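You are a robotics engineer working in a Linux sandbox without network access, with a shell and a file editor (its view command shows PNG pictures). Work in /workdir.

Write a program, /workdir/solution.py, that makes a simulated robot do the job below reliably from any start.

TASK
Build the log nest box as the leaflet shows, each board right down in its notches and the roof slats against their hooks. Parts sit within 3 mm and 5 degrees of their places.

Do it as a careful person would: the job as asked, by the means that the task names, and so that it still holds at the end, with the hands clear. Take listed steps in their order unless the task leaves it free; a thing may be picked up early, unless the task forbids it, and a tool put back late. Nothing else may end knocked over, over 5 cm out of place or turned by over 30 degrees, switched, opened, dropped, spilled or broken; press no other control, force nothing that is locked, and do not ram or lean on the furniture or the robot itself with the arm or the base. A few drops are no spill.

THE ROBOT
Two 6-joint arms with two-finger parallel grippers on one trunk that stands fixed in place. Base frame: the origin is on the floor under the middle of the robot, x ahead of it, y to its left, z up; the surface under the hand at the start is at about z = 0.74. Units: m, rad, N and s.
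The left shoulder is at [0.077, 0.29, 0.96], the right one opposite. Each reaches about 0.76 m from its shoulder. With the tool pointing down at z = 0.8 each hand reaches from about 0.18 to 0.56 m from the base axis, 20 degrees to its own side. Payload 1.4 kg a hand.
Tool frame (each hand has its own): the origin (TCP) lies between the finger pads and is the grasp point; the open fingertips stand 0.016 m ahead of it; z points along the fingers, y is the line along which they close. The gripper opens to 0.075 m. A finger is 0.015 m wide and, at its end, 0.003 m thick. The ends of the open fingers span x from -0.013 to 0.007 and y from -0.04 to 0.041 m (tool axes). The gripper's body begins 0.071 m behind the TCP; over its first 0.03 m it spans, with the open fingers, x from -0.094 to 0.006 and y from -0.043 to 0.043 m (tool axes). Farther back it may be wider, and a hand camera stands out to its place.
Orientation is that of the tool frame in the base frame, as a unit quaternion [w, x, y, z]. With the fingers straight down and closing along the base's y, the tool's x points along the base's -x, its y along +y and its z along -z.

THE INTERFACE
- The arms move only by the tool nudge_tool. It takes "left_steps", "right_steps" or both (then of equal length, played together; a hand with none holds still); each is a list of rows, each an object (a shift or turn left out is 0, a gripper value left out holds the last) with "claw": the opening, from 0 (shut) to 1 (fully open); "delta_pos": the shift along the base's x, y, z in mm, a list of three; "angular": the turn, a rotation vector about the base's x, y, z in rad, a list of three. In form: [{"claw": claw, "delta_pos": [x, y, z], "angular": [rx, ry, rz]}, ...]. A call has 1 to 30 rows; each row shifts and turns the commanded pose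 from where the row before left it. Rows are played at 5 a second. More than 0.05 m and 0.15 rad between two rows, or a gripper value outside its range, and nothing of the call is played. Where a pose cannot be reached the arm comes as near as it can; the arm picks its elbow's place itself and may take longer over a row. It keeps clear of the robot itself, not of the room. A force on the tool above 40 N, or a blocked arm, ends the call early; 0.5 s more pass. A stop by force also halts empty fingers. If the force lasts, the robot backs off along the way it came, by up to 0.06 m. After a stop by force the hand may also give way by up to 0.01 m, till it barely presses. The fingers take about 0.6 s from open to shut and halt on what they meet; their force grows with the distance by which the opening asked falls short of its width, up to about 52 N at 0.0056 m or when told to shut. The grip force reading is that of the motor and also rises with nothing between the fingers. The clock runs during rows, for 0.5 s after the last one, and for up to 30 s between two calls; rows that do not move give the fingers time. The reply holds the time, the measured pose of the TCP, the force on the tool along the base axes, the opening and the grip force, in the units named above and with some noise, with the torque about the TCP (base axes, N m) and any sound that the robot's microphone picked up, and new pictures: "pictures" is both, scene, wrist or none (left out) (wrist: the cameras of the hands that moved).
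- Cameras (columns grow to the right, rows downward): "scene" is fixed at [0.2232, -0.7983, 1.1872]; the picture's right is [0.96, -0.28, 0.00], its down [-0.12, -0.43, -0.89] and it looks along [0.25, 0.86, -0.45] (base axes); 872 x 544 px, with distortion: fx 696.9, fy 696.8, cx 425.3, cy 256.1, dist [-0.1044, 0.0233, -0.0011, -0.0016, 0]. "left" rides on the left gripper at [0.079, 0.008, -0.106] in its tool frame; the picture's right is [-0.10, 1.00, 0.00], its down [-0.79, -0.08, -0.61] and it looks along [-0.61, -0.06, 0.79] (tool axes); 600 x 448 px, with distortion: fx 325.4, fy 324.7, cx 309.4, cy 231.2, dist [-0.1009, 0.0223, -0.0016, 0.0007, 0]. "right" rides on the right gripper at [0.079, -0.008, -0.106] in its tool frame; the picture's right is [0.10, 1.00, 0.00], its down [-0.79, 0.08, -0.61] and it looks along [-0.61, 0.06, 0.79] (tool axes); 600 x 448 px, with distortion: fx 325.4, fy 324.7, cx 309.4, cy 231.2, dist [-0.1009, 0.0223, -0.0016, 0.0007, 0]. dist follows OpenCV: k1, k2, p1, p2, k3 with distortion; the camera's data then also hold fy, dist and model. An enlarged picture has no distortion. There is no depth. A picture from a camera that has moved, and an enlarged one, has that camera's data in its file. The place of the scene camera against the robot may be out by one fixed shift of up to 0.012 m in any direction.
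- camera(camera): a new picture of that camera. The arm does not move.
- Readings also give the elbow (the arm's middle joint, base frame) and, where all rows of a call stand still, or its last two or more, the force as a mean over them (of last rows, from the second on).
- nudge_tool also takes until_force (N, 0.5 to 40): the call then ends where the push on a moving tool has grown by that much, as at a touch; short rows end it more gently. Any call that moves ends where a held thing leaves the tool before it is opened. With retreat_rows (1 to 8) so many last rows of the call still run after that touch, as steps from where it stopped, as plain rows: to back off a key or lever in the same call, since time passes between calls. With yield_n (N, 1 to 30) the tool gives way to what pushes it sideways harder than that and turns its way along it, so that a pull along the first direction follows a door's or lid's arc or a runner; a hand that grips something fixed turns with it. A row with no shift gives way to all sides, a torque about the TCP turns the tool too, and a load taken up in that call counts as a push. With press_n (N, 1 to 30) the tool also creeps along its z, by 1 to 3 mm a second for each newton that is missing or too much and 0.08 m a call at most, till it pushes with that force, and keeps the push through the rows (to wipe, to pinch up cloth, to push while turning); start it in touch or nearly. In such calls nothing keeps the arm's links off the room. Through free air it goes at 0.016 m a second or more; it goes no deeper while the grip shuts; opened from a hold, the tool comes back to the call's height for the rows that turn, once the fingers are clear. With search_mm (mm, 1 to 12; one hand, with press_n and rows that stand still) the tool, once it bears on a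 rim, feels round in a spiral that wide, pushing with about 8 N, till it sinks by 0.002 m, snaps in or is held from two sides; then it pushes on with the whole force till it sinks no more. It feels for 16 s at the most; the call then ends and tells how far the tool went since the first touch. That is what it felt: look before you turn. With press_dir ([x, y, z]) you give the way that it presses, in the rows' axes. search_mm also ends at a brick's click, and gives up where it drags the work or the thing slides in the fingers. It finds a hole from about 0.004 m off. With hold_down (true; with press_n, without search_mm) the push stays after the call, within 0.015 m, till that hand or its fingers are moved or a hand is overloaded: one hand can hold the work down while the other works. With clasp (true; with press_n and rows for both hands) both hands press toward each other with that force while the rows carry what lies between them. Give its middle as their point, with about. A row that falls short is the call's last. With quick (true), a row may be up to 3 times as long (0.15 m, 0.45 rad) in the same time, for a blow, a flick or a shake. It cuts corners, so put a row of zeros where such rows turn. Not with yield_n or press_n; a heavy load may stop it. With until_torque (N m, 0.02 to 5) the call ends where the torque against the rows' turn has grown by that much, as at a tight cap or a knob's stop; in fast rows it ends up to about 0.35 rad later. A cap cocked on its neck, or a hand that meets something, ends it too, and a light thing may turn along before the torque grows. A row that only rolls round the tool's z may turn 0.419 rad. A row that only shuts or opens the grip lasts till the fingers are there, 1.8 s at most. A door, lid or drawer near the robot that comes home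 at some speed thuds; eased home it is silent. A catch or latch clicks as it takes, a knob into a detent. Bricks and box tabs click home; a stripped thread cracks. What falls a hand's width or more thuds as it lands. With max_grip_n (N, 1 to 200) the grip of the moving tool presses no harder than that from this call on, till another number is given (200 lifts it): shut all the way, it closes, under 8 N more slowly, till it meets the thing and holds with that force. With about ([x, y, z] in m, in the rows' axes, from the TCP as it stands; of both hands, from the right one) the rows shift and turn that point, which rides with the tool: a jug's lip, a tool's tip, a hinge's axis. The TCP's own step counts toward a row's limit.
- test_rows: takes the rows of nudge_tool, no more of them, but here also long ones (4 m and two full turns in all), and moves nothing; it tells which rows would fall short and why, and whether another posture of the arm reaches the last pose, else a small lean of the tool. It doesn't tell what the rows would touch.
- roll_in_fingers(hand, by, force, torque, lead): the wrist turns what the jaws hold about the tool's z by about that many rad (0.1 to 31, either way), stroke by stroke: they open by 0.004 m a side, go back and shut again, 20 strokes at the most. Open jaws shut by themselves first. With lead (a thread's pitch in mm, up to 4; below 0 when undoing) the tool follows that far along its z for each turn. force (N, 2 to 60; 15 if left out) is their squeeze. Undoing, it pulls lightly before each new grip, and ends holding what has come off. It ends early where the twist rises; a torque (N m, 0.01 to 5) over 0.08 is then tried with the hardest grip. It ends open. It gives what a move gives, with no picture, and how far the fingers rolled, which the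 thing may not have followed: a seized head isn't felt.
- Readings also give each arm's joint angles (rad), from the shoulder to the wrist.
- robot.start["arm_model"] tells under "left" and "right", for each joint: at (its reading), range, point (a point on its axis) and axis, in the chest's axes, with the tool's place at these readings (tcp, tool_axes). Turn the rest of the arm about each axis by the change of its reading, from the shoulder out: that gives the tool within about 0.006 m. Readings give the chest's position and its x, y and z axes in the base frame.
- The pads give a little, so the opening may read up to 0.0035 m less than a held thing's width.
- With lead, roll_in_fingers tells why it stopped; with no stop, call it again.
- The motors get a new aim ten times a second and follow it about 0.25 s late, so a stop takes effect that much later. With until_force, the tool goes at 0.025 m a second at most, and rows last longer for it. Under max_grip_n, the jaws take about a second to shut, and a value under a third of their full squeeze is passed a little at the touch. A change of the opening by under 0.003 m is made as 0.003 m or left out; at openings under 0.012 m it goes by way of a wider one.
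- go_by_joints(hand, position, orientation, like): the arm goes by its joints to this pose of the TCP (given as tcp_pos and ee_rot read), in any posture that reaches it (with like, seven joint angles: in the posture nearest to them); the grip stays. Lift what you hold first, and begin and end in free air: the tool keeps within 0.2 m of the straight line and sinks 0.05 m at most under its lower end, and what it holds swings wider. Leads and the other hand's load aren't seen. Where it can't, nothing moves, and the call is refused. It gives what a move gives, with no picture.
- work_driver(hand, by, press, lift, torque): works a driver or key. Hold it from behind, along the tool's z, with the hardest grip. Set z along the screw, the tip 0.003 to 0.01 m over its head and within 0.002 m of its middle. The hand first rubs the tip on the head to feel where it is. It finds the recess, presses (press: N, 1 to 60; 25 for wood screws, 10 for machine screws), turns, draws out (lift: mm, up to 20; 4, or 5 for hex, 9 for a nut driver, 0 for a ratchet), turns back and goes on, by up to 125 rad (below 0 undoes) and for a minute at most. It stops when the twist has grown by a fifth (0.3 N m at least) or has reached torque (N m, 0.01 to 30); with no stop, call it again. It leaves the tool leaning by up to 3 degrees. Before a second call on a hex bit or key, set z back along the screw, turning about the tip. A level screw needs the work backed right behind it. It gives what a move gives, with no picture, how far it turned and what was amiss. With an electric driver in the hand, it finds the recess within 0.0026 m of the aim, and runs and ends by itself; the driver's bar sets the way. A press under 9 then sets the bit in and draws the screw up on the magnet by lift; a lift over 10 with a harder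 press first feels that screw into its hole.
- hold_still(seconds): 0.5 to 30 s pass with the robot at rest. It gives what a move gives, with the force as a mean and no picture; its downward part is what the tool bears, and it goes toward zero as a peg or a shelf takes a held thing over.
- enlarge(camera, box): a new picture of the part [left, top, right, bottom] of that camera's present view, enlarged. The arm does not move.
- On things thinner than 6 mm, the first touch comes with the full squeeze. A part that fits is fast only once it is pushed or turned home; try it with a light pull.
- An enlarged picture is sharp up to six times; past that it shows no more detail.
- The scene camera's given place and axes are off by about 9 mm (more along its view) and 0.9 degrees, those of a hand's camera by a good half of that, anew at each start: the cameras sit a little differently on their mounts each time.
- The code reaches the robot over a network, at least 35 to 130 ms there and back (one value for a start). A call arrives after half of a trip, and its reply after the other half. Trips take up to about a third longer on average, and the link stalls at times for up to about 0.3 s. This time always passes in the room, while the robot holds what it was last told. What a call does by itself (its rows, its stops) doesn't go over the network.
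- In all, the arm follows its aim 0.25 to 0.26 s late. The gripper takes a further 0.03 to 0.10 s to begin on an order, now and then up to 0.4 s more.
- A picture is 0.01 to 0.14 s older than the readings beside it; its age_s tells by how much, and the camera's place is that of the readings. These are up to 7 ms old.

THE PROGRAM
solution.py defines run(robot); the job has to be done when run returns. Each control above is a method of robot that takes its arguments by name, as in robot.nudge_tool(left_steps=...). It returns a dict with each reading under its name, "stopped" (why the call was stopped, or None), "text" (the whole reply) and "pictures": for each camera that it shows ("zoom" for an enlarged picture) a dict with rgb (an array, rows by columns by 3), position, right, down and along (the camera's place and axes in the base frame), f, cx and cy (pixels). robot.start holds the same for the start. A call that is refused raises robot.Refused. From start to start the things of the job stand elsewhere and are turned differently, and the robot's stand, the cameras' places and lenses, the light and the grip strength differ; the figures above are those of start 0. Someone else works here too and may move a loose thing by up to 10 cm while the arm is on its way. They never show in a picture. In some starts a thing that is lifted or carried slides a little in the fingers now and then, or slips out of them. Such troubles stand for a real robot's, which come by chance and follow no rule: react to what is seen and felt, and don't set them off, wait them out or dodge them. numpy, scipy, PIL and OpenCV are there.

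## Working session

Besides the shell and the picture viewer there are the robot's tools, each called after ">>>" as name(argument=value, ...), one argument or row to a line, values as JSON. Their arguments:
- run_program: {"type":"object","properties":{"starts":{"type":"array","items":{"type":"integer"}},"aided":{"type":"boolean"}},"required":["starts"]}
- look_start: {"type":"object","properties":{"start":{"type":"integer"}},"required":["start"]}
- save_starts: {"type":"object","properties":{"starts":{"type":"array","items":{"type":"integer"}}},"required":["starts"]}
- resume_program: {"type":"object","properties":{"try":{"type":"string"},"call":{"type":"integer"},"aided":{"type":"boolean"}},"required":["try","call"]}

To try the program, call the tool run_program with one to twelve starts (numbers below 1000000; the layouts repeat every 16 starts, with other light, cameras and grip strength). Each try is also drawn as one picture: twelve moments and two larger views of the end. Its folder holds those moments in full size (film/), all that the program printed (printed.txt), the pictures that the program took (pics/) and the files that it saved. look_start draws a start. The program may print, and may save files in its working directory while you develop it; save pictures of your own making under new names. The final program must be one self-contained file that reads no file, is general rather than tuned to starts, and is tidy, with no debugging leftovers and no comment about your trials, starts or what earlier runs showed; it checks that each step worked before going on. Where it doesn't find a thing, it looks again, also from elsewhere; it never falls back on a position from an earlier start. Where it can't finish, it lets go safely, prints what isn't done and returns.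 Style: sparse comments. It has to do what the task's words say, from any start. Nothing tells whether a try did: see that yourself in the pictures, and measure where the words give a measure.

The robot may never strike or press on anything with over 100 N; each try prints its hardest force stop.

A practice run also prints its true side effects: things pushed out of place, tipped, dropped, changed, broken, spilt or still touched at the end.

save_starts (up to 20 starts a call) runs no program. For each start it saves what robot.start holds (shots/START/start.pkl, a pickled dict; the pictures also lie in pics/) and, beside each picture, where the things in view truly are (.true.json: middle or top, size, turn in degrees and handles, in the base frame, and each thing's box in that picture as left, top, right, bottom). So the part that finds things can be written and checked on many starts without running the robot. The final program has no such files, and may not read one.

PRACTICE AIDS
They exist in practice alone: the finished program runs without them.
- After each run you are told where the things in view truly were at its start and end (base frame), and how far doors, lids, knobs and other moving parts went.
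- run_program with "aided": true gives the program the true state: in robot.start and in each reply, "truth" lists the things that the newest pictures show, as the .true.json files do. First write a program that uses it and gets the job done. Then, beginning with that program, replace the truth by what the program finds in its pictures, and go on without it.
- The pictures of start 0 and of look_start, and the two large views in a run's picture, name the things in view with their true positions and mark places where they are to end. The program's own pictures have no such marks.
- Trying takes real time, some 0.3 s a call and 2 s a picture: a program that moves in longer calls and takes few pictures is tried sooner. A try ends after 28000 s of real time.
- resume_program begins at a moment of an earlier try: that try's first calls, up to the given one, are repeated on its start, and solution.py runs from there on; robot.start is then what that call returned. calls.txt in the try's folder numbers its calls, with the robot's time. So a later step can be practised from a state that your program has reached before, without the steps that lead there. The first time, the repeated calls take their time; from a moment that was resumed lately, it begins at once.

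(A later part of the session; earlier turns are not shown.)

```bash
cd /workdir && ls -la . src tmp runs && cat src/a_kin.py
```

```text
.:
total 44
drwxr-xr-x  8 agent agent 4096 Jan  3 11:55 .
drwxr-xr-x 22 root  root  4096 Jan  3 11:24 ..
drwxr-xr-x  2 agent agent 4096 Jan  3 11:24 pics
drwxr-xr-x  6 agent agent 4096 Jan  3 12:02 runs
drwxr-xr-x 18 agent agent 4096 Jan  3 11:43 shots
-rw-r--r--  1 agent agent 6845 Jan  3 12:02 solution.py
drwxr-xr-x  2 agent agent 4096 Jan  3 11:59 src
drwxr-xr-x  3 agent agent 4096 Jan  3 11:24 start0
drwxr-xr-x  2 agent agent 4096 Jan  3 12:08 tmp

runs:
total 24
drwxr-xr-x 6 agent agent 4096 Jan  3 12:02 .
drwxr-xr-x 8 agent agent 4096 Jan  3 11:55 ..
drwxr-xr-x 3 agent agent 4096 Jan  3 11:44 002_start1
drwxr-xr-x 4 agent agent 4096 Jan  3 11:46 003_start0
drwxr-xr-x 4 agent agent 4096 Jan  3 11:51 004_start0
drwxr-xr-x 4 agent agent 4096 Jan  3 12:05 005_start0

src:
total 32
drwxr-xr-x 2 agent agent  4096 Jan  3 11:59 .
drwxr-xr-x 8 agent agent  4096 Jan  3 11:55 ..
-rw-r--r-- 1 agent agent  4588 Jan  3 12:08 a_kin.py
-rw-r--r-- 1 agent agent  3159 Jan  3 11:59 b_shapes.py
-rw-r--r-- 1 agent agent 11541 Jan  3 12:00 c_vision.py

tmp:
total 14888
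drwxr-xr-x 2 agent agent    4096 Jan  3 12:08 .
drwxr-xr-x 8 agent agent    4096 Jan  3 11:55 ..
-rw-r--r-- 1 agent agent 2210436 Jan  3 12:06 a.png
-rw-r--r-- 1 agent agent  998969 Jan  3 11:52 b.png
-rw-r--r-- 1 agent agent   51705 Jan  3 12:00 cal0.pkl
-rw-r--r-- 1 agent agent    1480 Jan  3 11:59 dev.py
-rw-r--r-- 1 agent agent    2548 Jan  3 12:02 exp2.py
-rw-r--r-- 1 agent agent     714 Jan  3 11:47 kin0.py
-rw-r--r-- 1 agent agent     902 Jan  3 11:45 list.py
-rw-r--r-- 1 agent agent     532 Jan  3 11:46 m.py
-rw-r--r-- 1 agent agent    1042 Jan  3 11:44 mont.py
-rw-r--r-- 1 agent agent    1955 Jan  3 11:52 rect.py
-rw-r--r-- 1 agent agent 2929416 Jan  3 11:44 scene0.png
-rw-r--r-- 1 agent agent 3004954 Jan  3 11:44 scene1.png
-rw-r--r-- 1 agent agent 2860009 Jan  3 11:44 scene2.png
-rw-r--r-- 1 agent agent 3102310 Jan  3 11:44 scene3.png
-rw-r--r-- 1 agent agent     580 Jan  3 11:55 t1.py
-rw-r--r-- 1 agent agent     620 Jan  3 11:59 t2.py
-rw-r--r-- 1 agent agent    2133 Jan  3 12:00 t3.py
-rw-r--r-- 1 agent agent    1608 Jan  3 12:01 t4.py
-rw-r--r-- 1 agent agent    1986 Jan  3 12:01 t5.py
-rw-r--r-- 1 agent agent     813 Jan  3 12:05 t6.py
-rw-r--r-- 1 agent agent     545 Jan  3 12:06 t7.py
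-rw-r--r-- 1 agent agent    1721 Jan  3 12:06 t8.py
-rw-r--r-- 1 agent agent    1911 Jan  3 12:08 t9.py
import itertools
import math

import cv2
import numpy as np
from scipy.spatial import ConvexHull
from scipy.spatial.transform import Rotation

MM = 1e-3
DEG = math.pi / 180
X, Y, Z = np.eye(3)


# ---------------------------------------------------------------- rigid motions

def pose(p=(0, 0, 0), R=None):
    T = np.eye(4)
    T[:3, 3] = p
    if R is not None:
        T[:3, :3] = R
    return T


def shift(x=0.0, y=0.0, z=0.0):
    return pose((x, y, z))


def turn(vector):
    return pose(R=cv2.Rodrigues(np.asarray(vector, float))[0])


def inv(T):
    return pose(-T[:3, :3].T @ T[:3, 3], T[:3, :3].T)


def apply(T, points):
    return np.asarray(points) @ T[:3, :3].T + T[:3, 3]


def rotvec(R):
    return Rotation.from_matrix(R[:3, :3]).as_rotvec()


def nudged(T, d):
    """T shifted by d[:3] and turned about its own origin by d[3:], both in base axes."""
    return pose(T[:3, 3] + d[:3], turn(d[3:])[:3, :3] @ T[:3, :3])


def difference(A, B):
    """The d for which nudged(B, d) is A."""
    return np.r_[A[:3, 3] - B[:3, 3], rotvec(A[:3, :3] @ B[:3, :3].T)]


def norm(v):
    return float(np.linalg.norm(v))


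def wrap(angle):
    return (angle + math.pi) % (2 * math.pi) - math.pi


def heading(T):
    return math.atan2(T[1, 0], T[0, 0])


def level(x, y, z, yaw):
    return shift(x, y, z) @ turn(Z * yaw)


DOWN = pose(R=np.diag([-1.0, 1.0, -1.0]))


# ---------------------------------------------------------------- arm kinematics

class Chain:
    """Forward and inverse kinematics of one arm, from the model that the robot reports."""
    JOINTS = [0, 1, 3, 4, 5, 6]

    def __init__(self, model, chest):
        at, point, axis, limits = (np.array(model[k], float)[self.JOINTS] for k in ("at", "point", "axis", "range"))
        axis /= np.linalg.norm(axis, axis=1, keepdims=True)
        self.low, self.high = limits.T
        self.point, self.axis = np.zeros((6, 3)), np.zeros((6, 3))
        T = pose(chest)
        for j in range(6):
            self.point[j], self.axis[j] = apply(T, point[j]), np.round(T[:3, :3] @ axis[j])
            T = T @ pose(point[j]) @ turn(-at[j] * axis[j]) @ pose(-point[j])
        self.tool = T @ pose(model["tcp"], np.array(model["tool_axes"]).T)
        self.tool[:3, :3] = np.round(self.tool[:3, :3])
        self.wrist = np.array([self.point[5, 0], *self.point[4, 1:]])
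        self.wrist_in_tool = apply(inv(self.tool), self.wrist)
        self.links = [(b - a)[[0, 2]] for a, b in zip(self.point[1:4], [*self.point[2:4], self.wrist])]

    def frames(self, q):
        """The tool's pose, and a point and the axis of every joint."""
        T, points, axes = np.eye(4), [], []
        for angle, point, axis in zip(q, self.point, self.axis):
            points.append(apply(T, point))
            axes.append(T[:3, :3] @ axis)
            step = turn(angle * axis)
            step[:3, 3] = point - step[:3, :3] @ point
            T = T @ step
        return T @ self.tool, np.array(points), np.array(axes)

    def forward(self, q):
        return self.frames(q)[0]

    def solve(self, T):
        """Elbow-up joint angles for any array of tool poses, and the slack (m) that each leaves in reach and range."""
        R = T[..., :3, :3]
        w = T[..., :3, 3] + R @ self.wrist_in_tool - self.point[0]
        swing = np.arctan2(w[..., 1], w[..., 0])
        out = np.cos(swing)[..., None] * R[..., 0, :] + np.sin(swing)[..., None] * R[..., 1, :]
        side = np.cos(swing)[..., None] * R[..., 1, :] - np.sin(swing)[..., None] * R[..., 0, :]
        sign = self.tool[1, 2]
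        q5 = np.arccos(np.clip(side[..., 2] * sign, -1, 1))
        pitch = np.arctan2(out[..., 2], R[..., 2, 2]) % (2 * math.pi)
        q6 = np.arctan2(side[..., 0], side[..., 1]) * self.axis[5, 1] * sign
        (a, b, c), tilt = [norm(v) for v in self.links], [math.atan2(*v) for v in self.links]
        r = np.hypot(w[..., 0], w[..., 1]) - (self.point[1, 0] - self.point[0, 0]) - c * np.sin(pitch + tilt[2])
        h = w[..., 2] - (self.point[1, 2] - self.point[0, 2]) - c * np.cos(pitch + tilt[2])
        bend = np.arccos(np.clip((r * r + h * h - a * a - b * b) / (2 * a * b), -1, 1))
        q2 = np.arctan2(r, h) - np.arctan2(b * np.sin(bend), a + b * np.cos(bend)) - tilt[0]
        q3 = bend + tilt[0] - tilt[1]
        q = np.stack([swing * self.axis[0, 2], q2, q3, pitch - q2 - q3, q5, q6], -1)
        return q, np.minimum(a + b - np.hypot(r, h), 0.2 * np.minimum(q - self.low, self.high - q).min(-1))

    def inverse(self, T):
        return self.solve(T)[0]

    def slack(self, T):
        return self.solve(T)[1]
```

```bash
cd /workdir && cat src/b_shapes.py src/c_vision.py
```

```text
# ---------------------------------------------------------------- shapes of the parts

class Shape:
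    """A union of convex pieces, with the edges that a camera can be expected to show."""

    def __init__(self, name, colour, pieces, edges):
        self.name, self.tone = name, np.log(np.array(colour, float))
        self.edges = np.array(edges, float).reshape(-1, 2, 3) * MM
        hulls = [np.unique(np.round(ConvexHull(np.array(p, float) * MM).equations, 7), axis=0) for p in pieces]
        most = max(len(h) for h in hulls)
        self.planes = np.array([np.vstack([h] + [h[:1]] * (most - len(h))) for h in hulls])
        self.corners = np.unique(np.vstack(pieces), axis=0) * MM
        self.low, self.high = self.corners.min(0), self.corners.max(0)


def extrude(profile, axis, a, b):
    return [np.insert(np.array(p, float), axis, w) for w in (a, b) for p in profile]


def outline(profile, axis, a, b, ribs=True):
    v, n = extrude(profile, axis, a, b), len(profile)
    loops = [(v[k + i], v[k + (i + 1) % n]) for k in (0, n) for i in range(n)]
    return loops + [(v[i], v[n + i]) for i in range(n) if ribs]


def rect(u0, u1, v0, v1):
    return [(u0, v0), (u1, v0), (u1, v1), (u0, v1)]


def mirrored(half):
    return half + [(-u, v) for u, v in reversed(half)]


def notch(z, inward):
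    """The profile of one notch in an edge at height z, from the middle of the board outward."""
    return [(44, z), (45.5, z + 1.5 * inward), (45.5, z + 10 * inward),
            (58.5, z + 10 * inward), (58.5, z + 1.5 * inward), (60, z)]


def log_pieces(z0, z1, web0, web1, y):
    spans = [(-45.5, 45.5, z0, z1), (58.5, 72, z0, z1), (-72, -58.5, z0, z1), (-72, 72, web0, web1)]
    return [extrude(rect(*s), 1, y - 6, y + 6) for s in spans]


def make_board():
    h = 19.8
    profile = mirrored(notch(-h, 1) + [(72, -h), (72, h)] + notch(h, -1)[::-1])
    return Shape("wall board", (235, 160, 108), log_pieces(-h, h, 10 - h, h - 10, 0), outline(profile, 1, -6, 6))


def make_floor():
    plate, sill = rect(-82, 82, -82, 82), mirrored([(72, 15), (72, 35)] + notch(35, -1)[::-1])
    pieces, edges = [extrude(plate, 2, 0, 15)], outline(plate, 2, 0, 15)
    for y in (-52, 52):
        pieces += log_pieces(15, 35, 15, 25, y)
        edges += outline(sill, 1, y - 6, y + 6)
    return Shape("floor", (210, 160, 102), pieces, edges)


def make_gable():
    hook = [(72, 8), (74.2, 8), (80.5, 20.5), (76.6, 23.4), (72, 17)]
    profile = mirrored(notch(0, 1) + [(72, 0)] + hook + [(6.5, 62.8), (6.5, 52.8)])
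    halves = [[(6.5, 10), (72, 10), (72, 17), (6.5, 62.8)], hook, rect(58.5, 72, 0, 10)]
    flats = halves + [[(-u, v) for u, v in p] for p in halves] + [rect(-45.5, 45.5, 0, 10), rect(-6.5, 6.5, 10, 52.8)]
    return Shape("gable", (232, 205, 175), [extrude(p, 1, -6, 6) for p in flats], outline(profile, 1, -6, 6))


def make_slat():
    top = rect(-76, 76, -19, 19)
    return Shape("roof slat", (88, 145, 88), [extrude(top, 2, 0, 10)], outline(top, 2, 0, 10))


BOARD, FLOOR, GABLE, SLAT = make_board(), make_floor(), make_gable(), make_slat()


class Body:
    def __init__(self, shape, T):
        self.shape, self.T = shape, T


# ---------------------------------------------------------------- pictures and edge fitting

def camera_pose(picture):
    u, _, v = np.linalg.svd(np.array([picture["right"], picture["down"], picture["along"]]).T)
    return pose(picture["position"], u @ v)


class View:
    """An undistorted picture, its camera's pose, and whatever rides with that camera."""

    def __init__(self, picture):
        self.rgb = picture["rgb"]
        self.f, self.centre = picture["f"], np.array([picture["cx"], picture["cy"]])
        self.size = np.array(self.rgb.shape[1::-1])
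        self.read = self.T = camera_pose(picture)
        self.tone = np.log(cv2.GaussianBlur(self.rgb.astype(np.float32), (0, 0), 0.8) + 20)
        self.riders = []

    def project(self, points):
        c = (points - self.T[:3, 3]) @ self.T[:3, :3]
        return c[..., :2] / np.maximum(c[..., 2:], 1e-3) * self.f + self.centre, c[..., 2]

    def rays(self, pixels):
        c = np.concatenate([(pixels - self.centre) / self.f, np.ones(pixels.shape[:-1] + (1,))], -1)
        return c @ self.T[:3, :3].T

    def inside(self, pixels, margin=2):
        return np.all((pixels >= margin) & (pixels <= self.size - 1 - margin), -1)

    def lookup(self, pixels):
        p = pixels.astype(np.float32)
        return cv2.remap(self.tone, p[..., 0], p[..., 1], cv2.INTER_LINEAR, borderMode=cv2.BORDER_REPLICATE)


def cast(origin, rays, bodies):
    """For each ray: the depth of the first hit, the body's index (or -1) and the face's normal."""
    depth, index, normal = np.full(len(rays), np.inf), np.full(len(rays), -1), np.tile(Z, (len(rays), 1))
    for k, body in enumerate(bodies):
        shape, R = body.shape, body.T[:3, :3]
        o, d = (origin - body.T[:3, 3]) @ R, rays @ R + 1e-12
        a, b = (shape.low - o) / d, (shape.high - o) / d
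        near, far = np.minimum(a, b).max(1), np.maximum(a, b).min(1)
        some = np.flatnonzero((near < far) & (far > 0) & (near < depth))
        if not len(some):
            continue
        slope = np.einsum("pkj,nj->npk", shape.planes[..., :3], d[some]) + 1e-15
        t = -(shape.planes[..., :3] @ o + shape.planes[..., 3]) / slope
        entry = np.where(slope < 0, t, -np.inf)
        first = entry.max(2)
        first[(first > np.where(slope > 0, t, np.inf).min(2)) | (first < 0)] = np.inf
        piece, rows = first.argmin(1), np.arange(len(some))
        hit = first[rows, piece] < depth[some]
        face = entry[rows, piece].argmax(1)
        depth[some[hit]], index[some[hit]] = first[rows, piece][hit], k
        normal[some[hit]] = shape.planes[piece[hit], face[hit], :3] @ R.T
    return depth, index, normal


MAT_TONE = np.log([85.0, 100.0, 85.0])


def expected_tone(index, normal, bodies):
    tones = np.array([b.shape.tone for b in bodies] + [MAT_TONE])[index]
    return np.log(np.exp(tones) * (0.6 + 0.4 * np.clip(normal[:, 2:], -0.5, 1)) + 20)


class Edges:
    """Points on the edges of some bodies that one view should show, each with the contrast to expect."""

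    def __init__(self, view, targets, others, spacing=6.0):
        bodies = targets + [b for b in others if b not in targets] + view.riders
        self.view, self.targets = view, targets
        owner, local, tangent = [], [], []
        for k, body in enumerate(targets):
            ends = body.shape.edges
            px, depth = view.project(apply(body.T, ends))
            counts = np.minimum(np.linalg.norm(px[:, 1] - px[:, 0], axis=1) / spacing + 0.4, 70).astype(int)
            counts[depth.min(1) < 0.01] = 0
            which = np.repeat(np.arange(len(ends)), counts)
            along = (np.arange(len(which)) - np.repeat(np.cumsum(counts) - counts, counts) + 0.5) / counts[which]
            step = ends[which, 1] - ends[which, 0]
            owner.append(np.full(len(which), k))
            local.append(ends[which, 0] + along[:, None] * step)
            tangent.append(step / np.linalg.norm(step, axis=1, keepdims=True) @ body.T[:3, :3].T)
        self.owner, self.local, tangent = np.concatenate(owner), np.vstack(local), np.vstack(tangent)
        points = self.points()
        px, depth = view.project(points)
        along = view.project(points + tangent * 1e-4)[0] - px
        along /= np.linalg.norm(along, axis=1, keepdims=True) + 1e-12
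        self.normal = along[:, ::-1] * [1, -1]
        keep = view.inside(px, 4)
        eye = view.T[:3, 3]
        keep[keep] = cast(eye, view.rays(px[keep]), bodies)[0] > depth[keep] - 0.6 * MM
        self.keep(keep)
        px, n = px[keep], keep.sum()
        offsets = np.array([-3.0, -0.6, 0.6, 3.0])[:, None, None]
        _, index, facing = cast(eye, view.rays(px + offsets * self.normal).reshape(-1, 3), bodies)
        tone = expected_tone(index, facing, bodies).reshape(4, n, 3)
        index = index.reshape(4, n)
        self.contrast = tone[2] - tone[1]
        self.open = (index[1] < 0).astype(int) - (index[2] < 0)
        clutter = np.maximum(np.linalg.norm(tone[0] - tone[1], axis=1), np.linalg.norm(tone[3] - tone[2], axis=1))
        size = np.linalg.norm(self.contrast, axis=1)
        self.weight = np.clip(size / 0.5, 0, 1) * np.where(clutter > 0.15, 0.4, 1.0)
        hidden = np.any(index >= len(bodies) - len(view.riders), 0) & (self.owner >= 0)
        self.keep((size > 0.1) & ~hidden)

    def keep(self, mask):
        for name in ("owner", "local", "normal", "contrast", "open", "weight"):
            if hasattr(self, name):
                setattr(self, name, getattr(self, name)[mask])

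    def points(self):
        T = np.array([b.T for b in self.targets])[self.owner]
        return np.einsum("nij,nj->ni", T[:, :3, :3], self.local) + T[:, :3, 3]

    def profile(self, reach):
        """How well each offset along the normal looks like this edge."""
        px = self.view.project(self.points())[0]
        offsets = np.arange(-reach - 1, reach + 1.01, 0.5)
        line = px[:, None] + offsets[None, :, None] * self.normal[:, None]
        side = 1.5 * (self.normal[:, ::-1] * [1, -1])[:, None]
        tone = sum(self.view.lookup(line + k * side) for k in (-1, 0, 1)) / 3
        colour = np.exp(tone)
        slope = (colour[:, 4:] - colour[:, :-4]) / colour.mean(1, keepdims=True) ** 0.5 / colour[:, 2:-2].mean(1, keepdims=True) ** 0.5
        unit = self.contrast / np.linalg.norm(self.contrast, axis=1, keepdims=True)
        signed = np.einsum("nkc,nc->nk", slope, unit)
        strength = np.maximum(signed, np.where(self.open != 0, 0.6, 0.15)[:, None] * np.linalg.norm(slope, axis=2))
        return px, offsets[2:-2], strength

    def match(self, reach):
        """Up to three candidate places for each point, as offsets along its normal, with their strengths."""
        px, offsets, s = self.profile(reach)
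        peak = np.where((s[:, 1:-1] > s[:, :-2]) & (s[:, 1:-1] >= s[:, 2:]), s[:, 1:-1], 0)
        best = np.argsort(-peak, axis=1)[:, :3]
        a, b, c = (np.take_along_axis(s, best + k, 1) for k in range(3))
        fine = np.clip(0.5 * (a - c) / np.minimum(a - 2 * b + c, -1e-9), -0.5, 0.5)
        self.found = np.sum(px * self.normal, 1)[:, None] + offsets[best + 1] + 0.5 * fine
        strength = np.take_along_axis(peak, best, 1)
        self.strength = np.clip((strength - 0.03) / 0.12, 0, 1) * np.sqrt(strength / (strength.max(1, keepdims=True) + 1e-9))

    def residuals(self, scale):
        """The miss in pixels of the likeliest candidate of each point, and how much to believe it."""
        miss = self.found - np.sum(self.view.project(self.points())[0] * self.normal, 1)[:, None]
        belief = self.strength / (1 + (miss / scale) ** 2) ** 2
        pick = belief.argmax(1)[:, None]
        return np.take_along_axis(miss, pick, 1)[:, 0], np.take_along_axis(belief, pick, 1)[:, 0]

    def gradients(self):
        """The points, and how each one's pixel moves along its normal as it moves in the room."""
        points, view = self.points(), self.view
        c = (points - view.T[:3, 3]) @ view.T[:3, :3]
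        g = np.c_[self.normal, -np.sum(self.normal * c[:, :2], 1) / c[:, 2]] * view.f / c[:, 2:]
        return points, g @ view.T[:3, :3].T

    def scores(self, pixels):
        """For each row of trial pixels (one for every point), how much like these edges the picture is there."""
        maps, (w, h) = self.view.edge_maps(), self.view.size // 2
        parts = np.c_[self.contrast.mean(1), 2 * (self.contrast[:, 0] - self.contrast[:, 1])]
        channel = np.abs(parts).argmax(1)
        toward = self.normal * np.sign(parts[np.arange(len(parts)), channel])[:, None]
        layer = channel * 12 + np.round(np.arctan2(toward[:, 1], toward[:, 0]) / (30 * DEG)).astype(int) % 12
        at = (pixels * 0.5 + 0.25).astype(np.int32)
        return maps[layer, at[..., 1].clip(0, h - 1), at[..., 0].clip(0, w - 1)] @ self.weight / (self.weight.sum() + 3)


def edge_maps(self):
    if getattr(self, "maps", None) is None:
        small = cv2.GaussianBlur(cv2.resize(self.tone, None, fx=0.5, fy=0.5, interpolation=cv2.INTER_AREA), (0, 0), 0.5)
        maps = []
        for plane in (small.mean(2), 2 * (small[..., 0] - small[..., 1])):
            gx, gy = (cv2.Sobel(plane, cv2.CV_32F, *d, scale=0.125) for d in ((1, 0), (0, 1)))
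            size = np.hypot(gx, gy) + 1e-6
            for a in np.arange(12) * 30 * DEG:
                facing = np.clip((gx * math.cos(a) + gy * math.sin(a)) / size, 0, 1) ** 6
                maps.append(cv2.GaussianBlur(facing * size / (size + 0.06), (0, 0), 0.8))
        self.maps = np.array(maps)
        self.maps[:, [0, -1]] = self.maps[:, :, [0, -1]] = 0
    return self.maps


View.edge_maps = edge_maps


def solve(views, bodies, others, priors, stages=((10, 4.0), (5, 2.0), (3, 1.0))):
    """Moves the views and bodies named in priors ({thing: (pose, information)}) to fit the pictures."""
    slot = {thing: 6 * k for k, thing in enumerate(priors)}
    n = 6 * len(slot)
    for reach, scale in stages:
        sets = [e for e in (Edges(v, bodies, others) for v in views) if len(e.owner)]
        for e in sets:
            e.match(reach)
        for step in range(5):
            H, g = np.zeros((n, n)), np.zeros(n)
            for thing, (T, information) in priors.items():
                s = slice(slot[thing], slot[thing] + 6)
                H[s, s] += information
                g[s] += information @ difference(T, thing.T)
            for e in sets:
                miss, belief = e.residuals(scale * max(1.0, 2.0 - 0.5 * step))
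                points, slope = e.gradients()
                J = np.zeros((len(miss), n))
                for k, thing in [(-1, e.view)] + list(enumerate(bodies)):
                    if thing in slot:
                        rows, sign = (slice(None), -1) if k < 0 else (e.owner == k, 1)
                        lever = points[rows] - thing.T[:3, 3]
                        J[rows, slot[thing]:slot[thing] + 6] = sign * np.c_[slope[rows], np.cross(lever, slope[rows])]
                w = belief * e.weight / (1.5 * scale) ** 2
                H += J.T @ (J * w[:, None])
                g += J.T @ (miss * w)
            d = np.linalg.solve(H, g)
            for thing, k in slot.items():
                thing.T = nudged(thing.T, d[k:k + 6])
    return sets, H


def spread(mm, degrees):
    """The information matrix of a pose known to so many millimetres and degrees."""
    return np.diag(np.r_[np.ones(3) * mm * MM, np.ones(3) * degrees * DEG] ** -2.0)


def agreement(e):
    e.match(3)
    return float(e.residuals(1.5)[1] @ e.weight / (e.weight.sum() + 3))
```

```bash
cd /workdir && cat tmp/dev.py tmp/t3.py tmp/exp2.py tmp/t9.py tmp/m.py
```

```text
import glob,pickle,json,time,sys
for f in sorted(glob.glob('/workdir/src/[a-y]_*.py')): exec(compile(open(f).read(),f,'exec'))
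np.set_printoptions(precision=2,suppress=True,linewidth=170)
def draw(view,E=None,sc=2,bodies=None):
    im=cv2.resize(view.rgb[...,::-1],None,fx=sc,fy=sc,interpolation=cv2.INTER_CUBIC)
    for e in ([] if E is None else E if isinstance(E,list) else [E]):
        if not len(e.owner): continue
        px=view.project(e.points())[0]
        e.match(3); m,b=e.residuals(1.0)
        for p,bb in zip(px,b):
            cv2.circle(im,tuple(np.round(((p+.5)*sc-.5)*16).astype(int)),int(1.1*16),(0,255,0) if bb>.3 else (255,0,255),-1,cv2.LINE_AA,4)
    for b in bodies or []:
        px,d=view.project(apply(b.T,b.shape.edges))
        for (a,c),dd in zip(px,d):
            if dd.min()>.01: cv2.line(im,tuple(np.round(((a+.5)*sc-.5)*16).astype(int)),tuple(np.round(((c+.5)*sc-.5)*16).astype(int)),(255,255,0),1,cv2.LINE_AA,4)
    return im
def mont(ims,nc,out='/workdir/tmp/a.png',maxw=1800):
    h=max(i.shape[0] for i in ims); w=max(i.shape[1] for i in ims); nr=(len(ims)+nc-1)//nc
    M=np.zeros((nr*h,nc*w,3),np.uint8)
    for k,i in enumerate(ims): M[k//nc*h:k//nc*h+i.shape[0],k%nc*w:k%nc*w+i.shape[1]]=i
    if M.shape[1]>maxw: M=cv2.resize(M,None,fx=maxw/M.shape[1],fy=maxw/M.shape[1],interpolation=cv2.INTER_AREA)
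    cv2.imwrite(out,M)
def tcp(r,h):
    e=r[h+'_ee_rot']; return pose(r[h+'_tcp_pos'],Rotation.from_quat([*e[1:],e[0]]).as_matrix())
exec(open('/workdir/tmp/dev.py').read())
L=[l for l in pickle.load(open('runs/004_start0/log.pkl','rb')) if l['tag']=='pic']
B=[Body(FLOOR,level(.393,.032,.75,-26*DEG))]+[Body(BOARD,level(x,y+.045*k,.7698,0)) for x,y in((.27,.191),(.442,.19)) for k in range(5)]+[Body(GABLE,level(.272,-.329,.75,0)),Body(GABLE,level(.44,-.33,.75,0))]+[Body(SLAT,level(x,y,.754,0)) for x,y in((.271,-.159),(.441,-.16),(.271,-.239),(.441,-.24))]
def finger(s):
    pts=[(8,0,17),(-10,0,17),(8,4,17),(-10,4,17),(10,0,-62),(-95,0,-62),(10,32,-62),(-95,32,-62)]
    return Shape('f',(60,57,55),[[(x,s*(y+36),z) for x,y,z in pts]],[])
G=[finger(1),finger(-1),Shape('b',(60,57,55),[extrude(rect(-100,10,-50,50),2,-110,-58)],[])]
ims=[];V=[]
s0=pickle.load(open('shots/0/start.pkl','rb'))
for i,l in enumerate(L):
    t=time.time()
    v=View(l['pic']);h=l['h']; Tt=tcp(l['r'],h); mount=inv(Tt)@v.T
    def ride(): v.riders=[Body(g,v.T@inv(mount)) for g in G]
    ride()
    e=Edges(v,B,[],10); P=e.points()
    px=v.project(P)[0]
    sh=np.array(list(itertools.product(np.arange(-48,49,3),repeat=2)))
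    res=[]
    T0=v.T.copy()
    for roll in np.arange(-6,7,2)*DEG:
      for dz in (-.012,0,.012):
        v.T=T0@turn(Z*roll)@shift(z=dz); px=v.project(P)[0]
        # rotation flow
        c=(px-v.centre)/v.f
        fx=np.c_[1+c[:,0]**2,c[:,0]*c[:,1]];fy=np.c_[c[:,0]*c[:,1],1+c[:,1]**2]
        s=e.scores(px+sh[:,:1,None]*fx+sh[:,1:,None]*fy); k=s.argmax()
        res.append((s[k],v.T@turn([sh[k,1]/v.f,-sh[k,0]/v.f,0])))
    res.sort(key=lambda a:-a[0]); out=[]
    t1=time.time()
    for s,T in res[:3]:
        v.T=T;ride()
        for _ in range(2):
            sets,H=solve([v],B,[],{v:(T0,spread(15,5))});ride()
        out.append((agreement(Edges(v,B,[])),v.T))
    a,v.T=max(out,key=lambda a:a[0]);ride()
    d=difference(v.T@inv(mount),Tt)
    print(i,h,'%.2f %.2f'%(res[0][0],a),d[:3]*1000,d[3:]/DEG,np.array(l['r'][h+'_joint angles'])[Chain.JOINTS],'%.1f %.1f'%(t1-t,time.time()-t1))
    V.append((h,l['r'],v.read,v.T,a))
    if i in (0,1,5,6,11,16): ims.append(draw(v,Edges(v,B,[])))
pickle.dump(V,open('tmp/cal0.pkl','wb'))
mont(ims,3)

import pickle
def tcp(r,h):
    e=r[h+'_ee_rot']; return pose(r[h+'_tcp_pos'],Rotation.from_quat([*e[1:],e[0]]).as_matrix())
def run(robot):
    LOG=[]
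    C={h:Chain(robot.start['arm_model'][h],robot.start['chest position']) for h in ('left','right')}
    cmd={h:tcp(robot.start,h) for h in C}
    last={}
    def play(h,Ts,claw=None,tag='move',**kw):
        rows=[]
        for T in Ts:
            d=difference(T,cmd[h]); cmd[h]=T
            rows.append(dict(delta_pos=list(d[:3]*1000),angular=list(d[3:])))
            if claw is not None: rows[-1]['claw']=claw
        r=robot.nudge_tool(**{h+'_steps':rows},**kw); last['r']=r
        LOG.append(dict(tag=tag,h=h,cmd=cmd[h],r=r,path=Ts))
        e=difference(tcp(r,h),cmd[h])
        if norm(e[:3])>.012 or r['stopped']: print(h,'short',e,r['stopped'],r['text'][:300]); cmd[h]=tcp(r,h)
        return r
    def go(h,T,**kw):
        d=difference(T,cmd[h]); n=int(max(norm(d[:3])/.04,norm(d[3:])/.13))+1
        return play(h,[nudged(cmd[h],d*(k+1)/n) for k in range(n)],**kw)
    def pic(h,box=(0,0,600,448),tag='pic'):
        r=robot.enlarge(camera=h,box=list(box))
        LOG.append(dict(tag=tag,h=h,r=last['r'],pic=r['pictures']['zoom']))
    def tool(x,y,z,yaw=0,pitch=0,roll=0): return level(x,y,z,yaw*DEG)@DOWN@turn(Y*pitch*DEG)@turn(X*roll*DEG)
    go('right',tool(.33,-.5,.86,-20)); go('left',tool(.33,.5,.88,20))
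    for h in C:
        for claw in (1,.6,.3,0.16,0):
            play(h,[cmd[h]],claw=claw); pic(h,tag='finger'); 
            if claw in (1,.16): pic(h,(190,150,430,329),tag='fingerz')
        play(h,[cmd[h]],claw=1)
    go('right',tool(.25,-.12,.85,90,-25)); pic('right'); pic('right',(150,0,450,224))
    go('right',tool(.25,-.35,.9,0))
    go('left',tool(.27,.05,.9,-80,-10)); pic('left'); pic('left',(150,0,450,224))
    go('left',tool(.33,.03,.88,-10,10)); pic('left')
    h='left';c=C[h]
    T0=tool(.36,.05,.86,-30); go(h,T0)
    q0=c.inverse(T0); rng=np.random.default_rng(0)
    for k in range(40):
        play(h,[c.forward(q0+rng.uniform(-1,1,6)*(.012 if k<25 else .025))],tag='rand')
    for k in range(10):
        q=q0+rng.uniform(-1,1,6)*.01
        play(h,[c.forward(q+a*np.ones(6)) for a in (.02,-.016,.012,-.009,.006,-.003,0)],tag='dith1')
    for k in range(10):
        q=q0+rng.uniform(-1,1,6)*.01
        play(h,[c.forward(q+a*np.ones(6)) for a in (.012,.012,-.009,-.009,.006,.006,-.004,-.004,0)],tag='dith2')
        if k<3: LOG.append(dict(tag='hold',h=h,cmd=cmd[h],r=robot.hold_still(seconds=2)))
    pickle.dump(LOG,open('log.pkl','wb'))
exec(open('/workdir/tmp/dev.py').read())
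s0=pickle.load(open('shots/0/start.pkl','rb'))
C={h:Chain(s0['arm_model'][h],[0,0,.96]) for h in ('left','right')}
def grips(z,pitches): return np.array([shift(z=z)@turn(Z*f)@DOWN@turn(Y*p*DEG) for f in (0,math.pi) for p in pitches])
PIT=(-15,0,10,20,30)
walls=[[level(s*.052,0,.115+dz,math.pi/2) for dz in (-.08,.03)] for s in (1,-1)]+[[level(0,s*.052,.095+dz,0) for dz in (-.04,.03)] for s in (1,-1)]
gab=[[level(0,s*.052,.115+dz,0) for dz in (0,.03)] for s in (1,-1)]
sl=[[turn(Z*f)@shift(.072,0,.132)@turn(Y*35*DEG)@shift(-u,0,dz)@turn(Z*math.pi/2) for dz in (0,.025)] for f in (0,math.pi) for u in (.022,.064)]
def best(c,F,jobs,G):
    # F (n,4,4)
    J=np.array(jobs)
    T=F[:,None,None,None]@J[None,:,None]@G[None,None,:,None]
    return c.slack(T).min(-1).max(-1).min(-1)
sgn=1
print((DOWN@turn(Y*.3))[:3,2])
PIT=-np.array(PIT)
for i in range(16):
    T={t['name']:t for c in ('scene','left','right') for t in json.load(open(f'shots/{i}/pics/000_{c}.true.json'))['things']}
    f=T['nest box floor'];g=T['entrance gable'];K=level(*g['centre'][:2],0,g['yaw']*DEG)
    F=[level(*f['centre'][:2],.75,f['yaw']*DEG)]
    for x in np.arange(.07,.15,.01):
        for y in np.arange(.27,.43,.01):
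            for a in np.arange(0,180,10)*DEG:
                e=.082*(abs(math.cos(a))+abs(math.sin(a)))
                if x-e>-.008 and y-e>.195 and y+e<.478: F.append(K@level(x,y,.75,a))
    F=np.array(F);out=''
    R={(h,n):best(C[h],F,j,grips(z,PIT)) for h in C for n,j,z in (('w',walls,.018),('g',gab,.055),('s',sl,.017))}
    m=np.minimum(np.minimum(R['left','w'],R['right','g']),R['right','s']);k=m.argmax()
    any_=np.min([np.maximum(R['left',n],R['right',n]) for n in 'wgs'],0)
    print(i,'now',' '.join('%s%s %4.0f'%(h[0],n,v[0]*1000) for (h,n),v in R.items()),'| best %.0f'%(m[k]*1000),F[k][:2,3],'%.0f'%(heading(F[k])/DEG),'| any %.0f'%(any_.max()*1000))
import sys,cv2,numpy as np
out=sys.argv[1]; nc=int(sys.argv[2]); fs=sys.argv[3:]
ims=[cv2.imread(f) for f in fs]
h=max(i.shape[0] for i in ims); w=max(i.shape[1] for i in ims)
nr=(len(ims)+nc-1)//nc
M=np.zeros((nr*h,nc*w,3),np.uint8)
for k,i in enumerate(ims):
    i=i.copy(); cv2.putText(i,fs[k].split('/')[-1][:-4],(5,18),0,.6,(0,255,255),2)
    M[k//nc*h:k//nc*h+i.shape[0],k%nc*w:k%nc*w+i.shape[1]]=i
if M.shape[1]>1900: M=cv2.resize(M,None,fx=1900/M.shape[1],fy=1900/M.shape[1],interpolation=cv2.INTER_AREA)
cv2.imwrite(out,M)
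```

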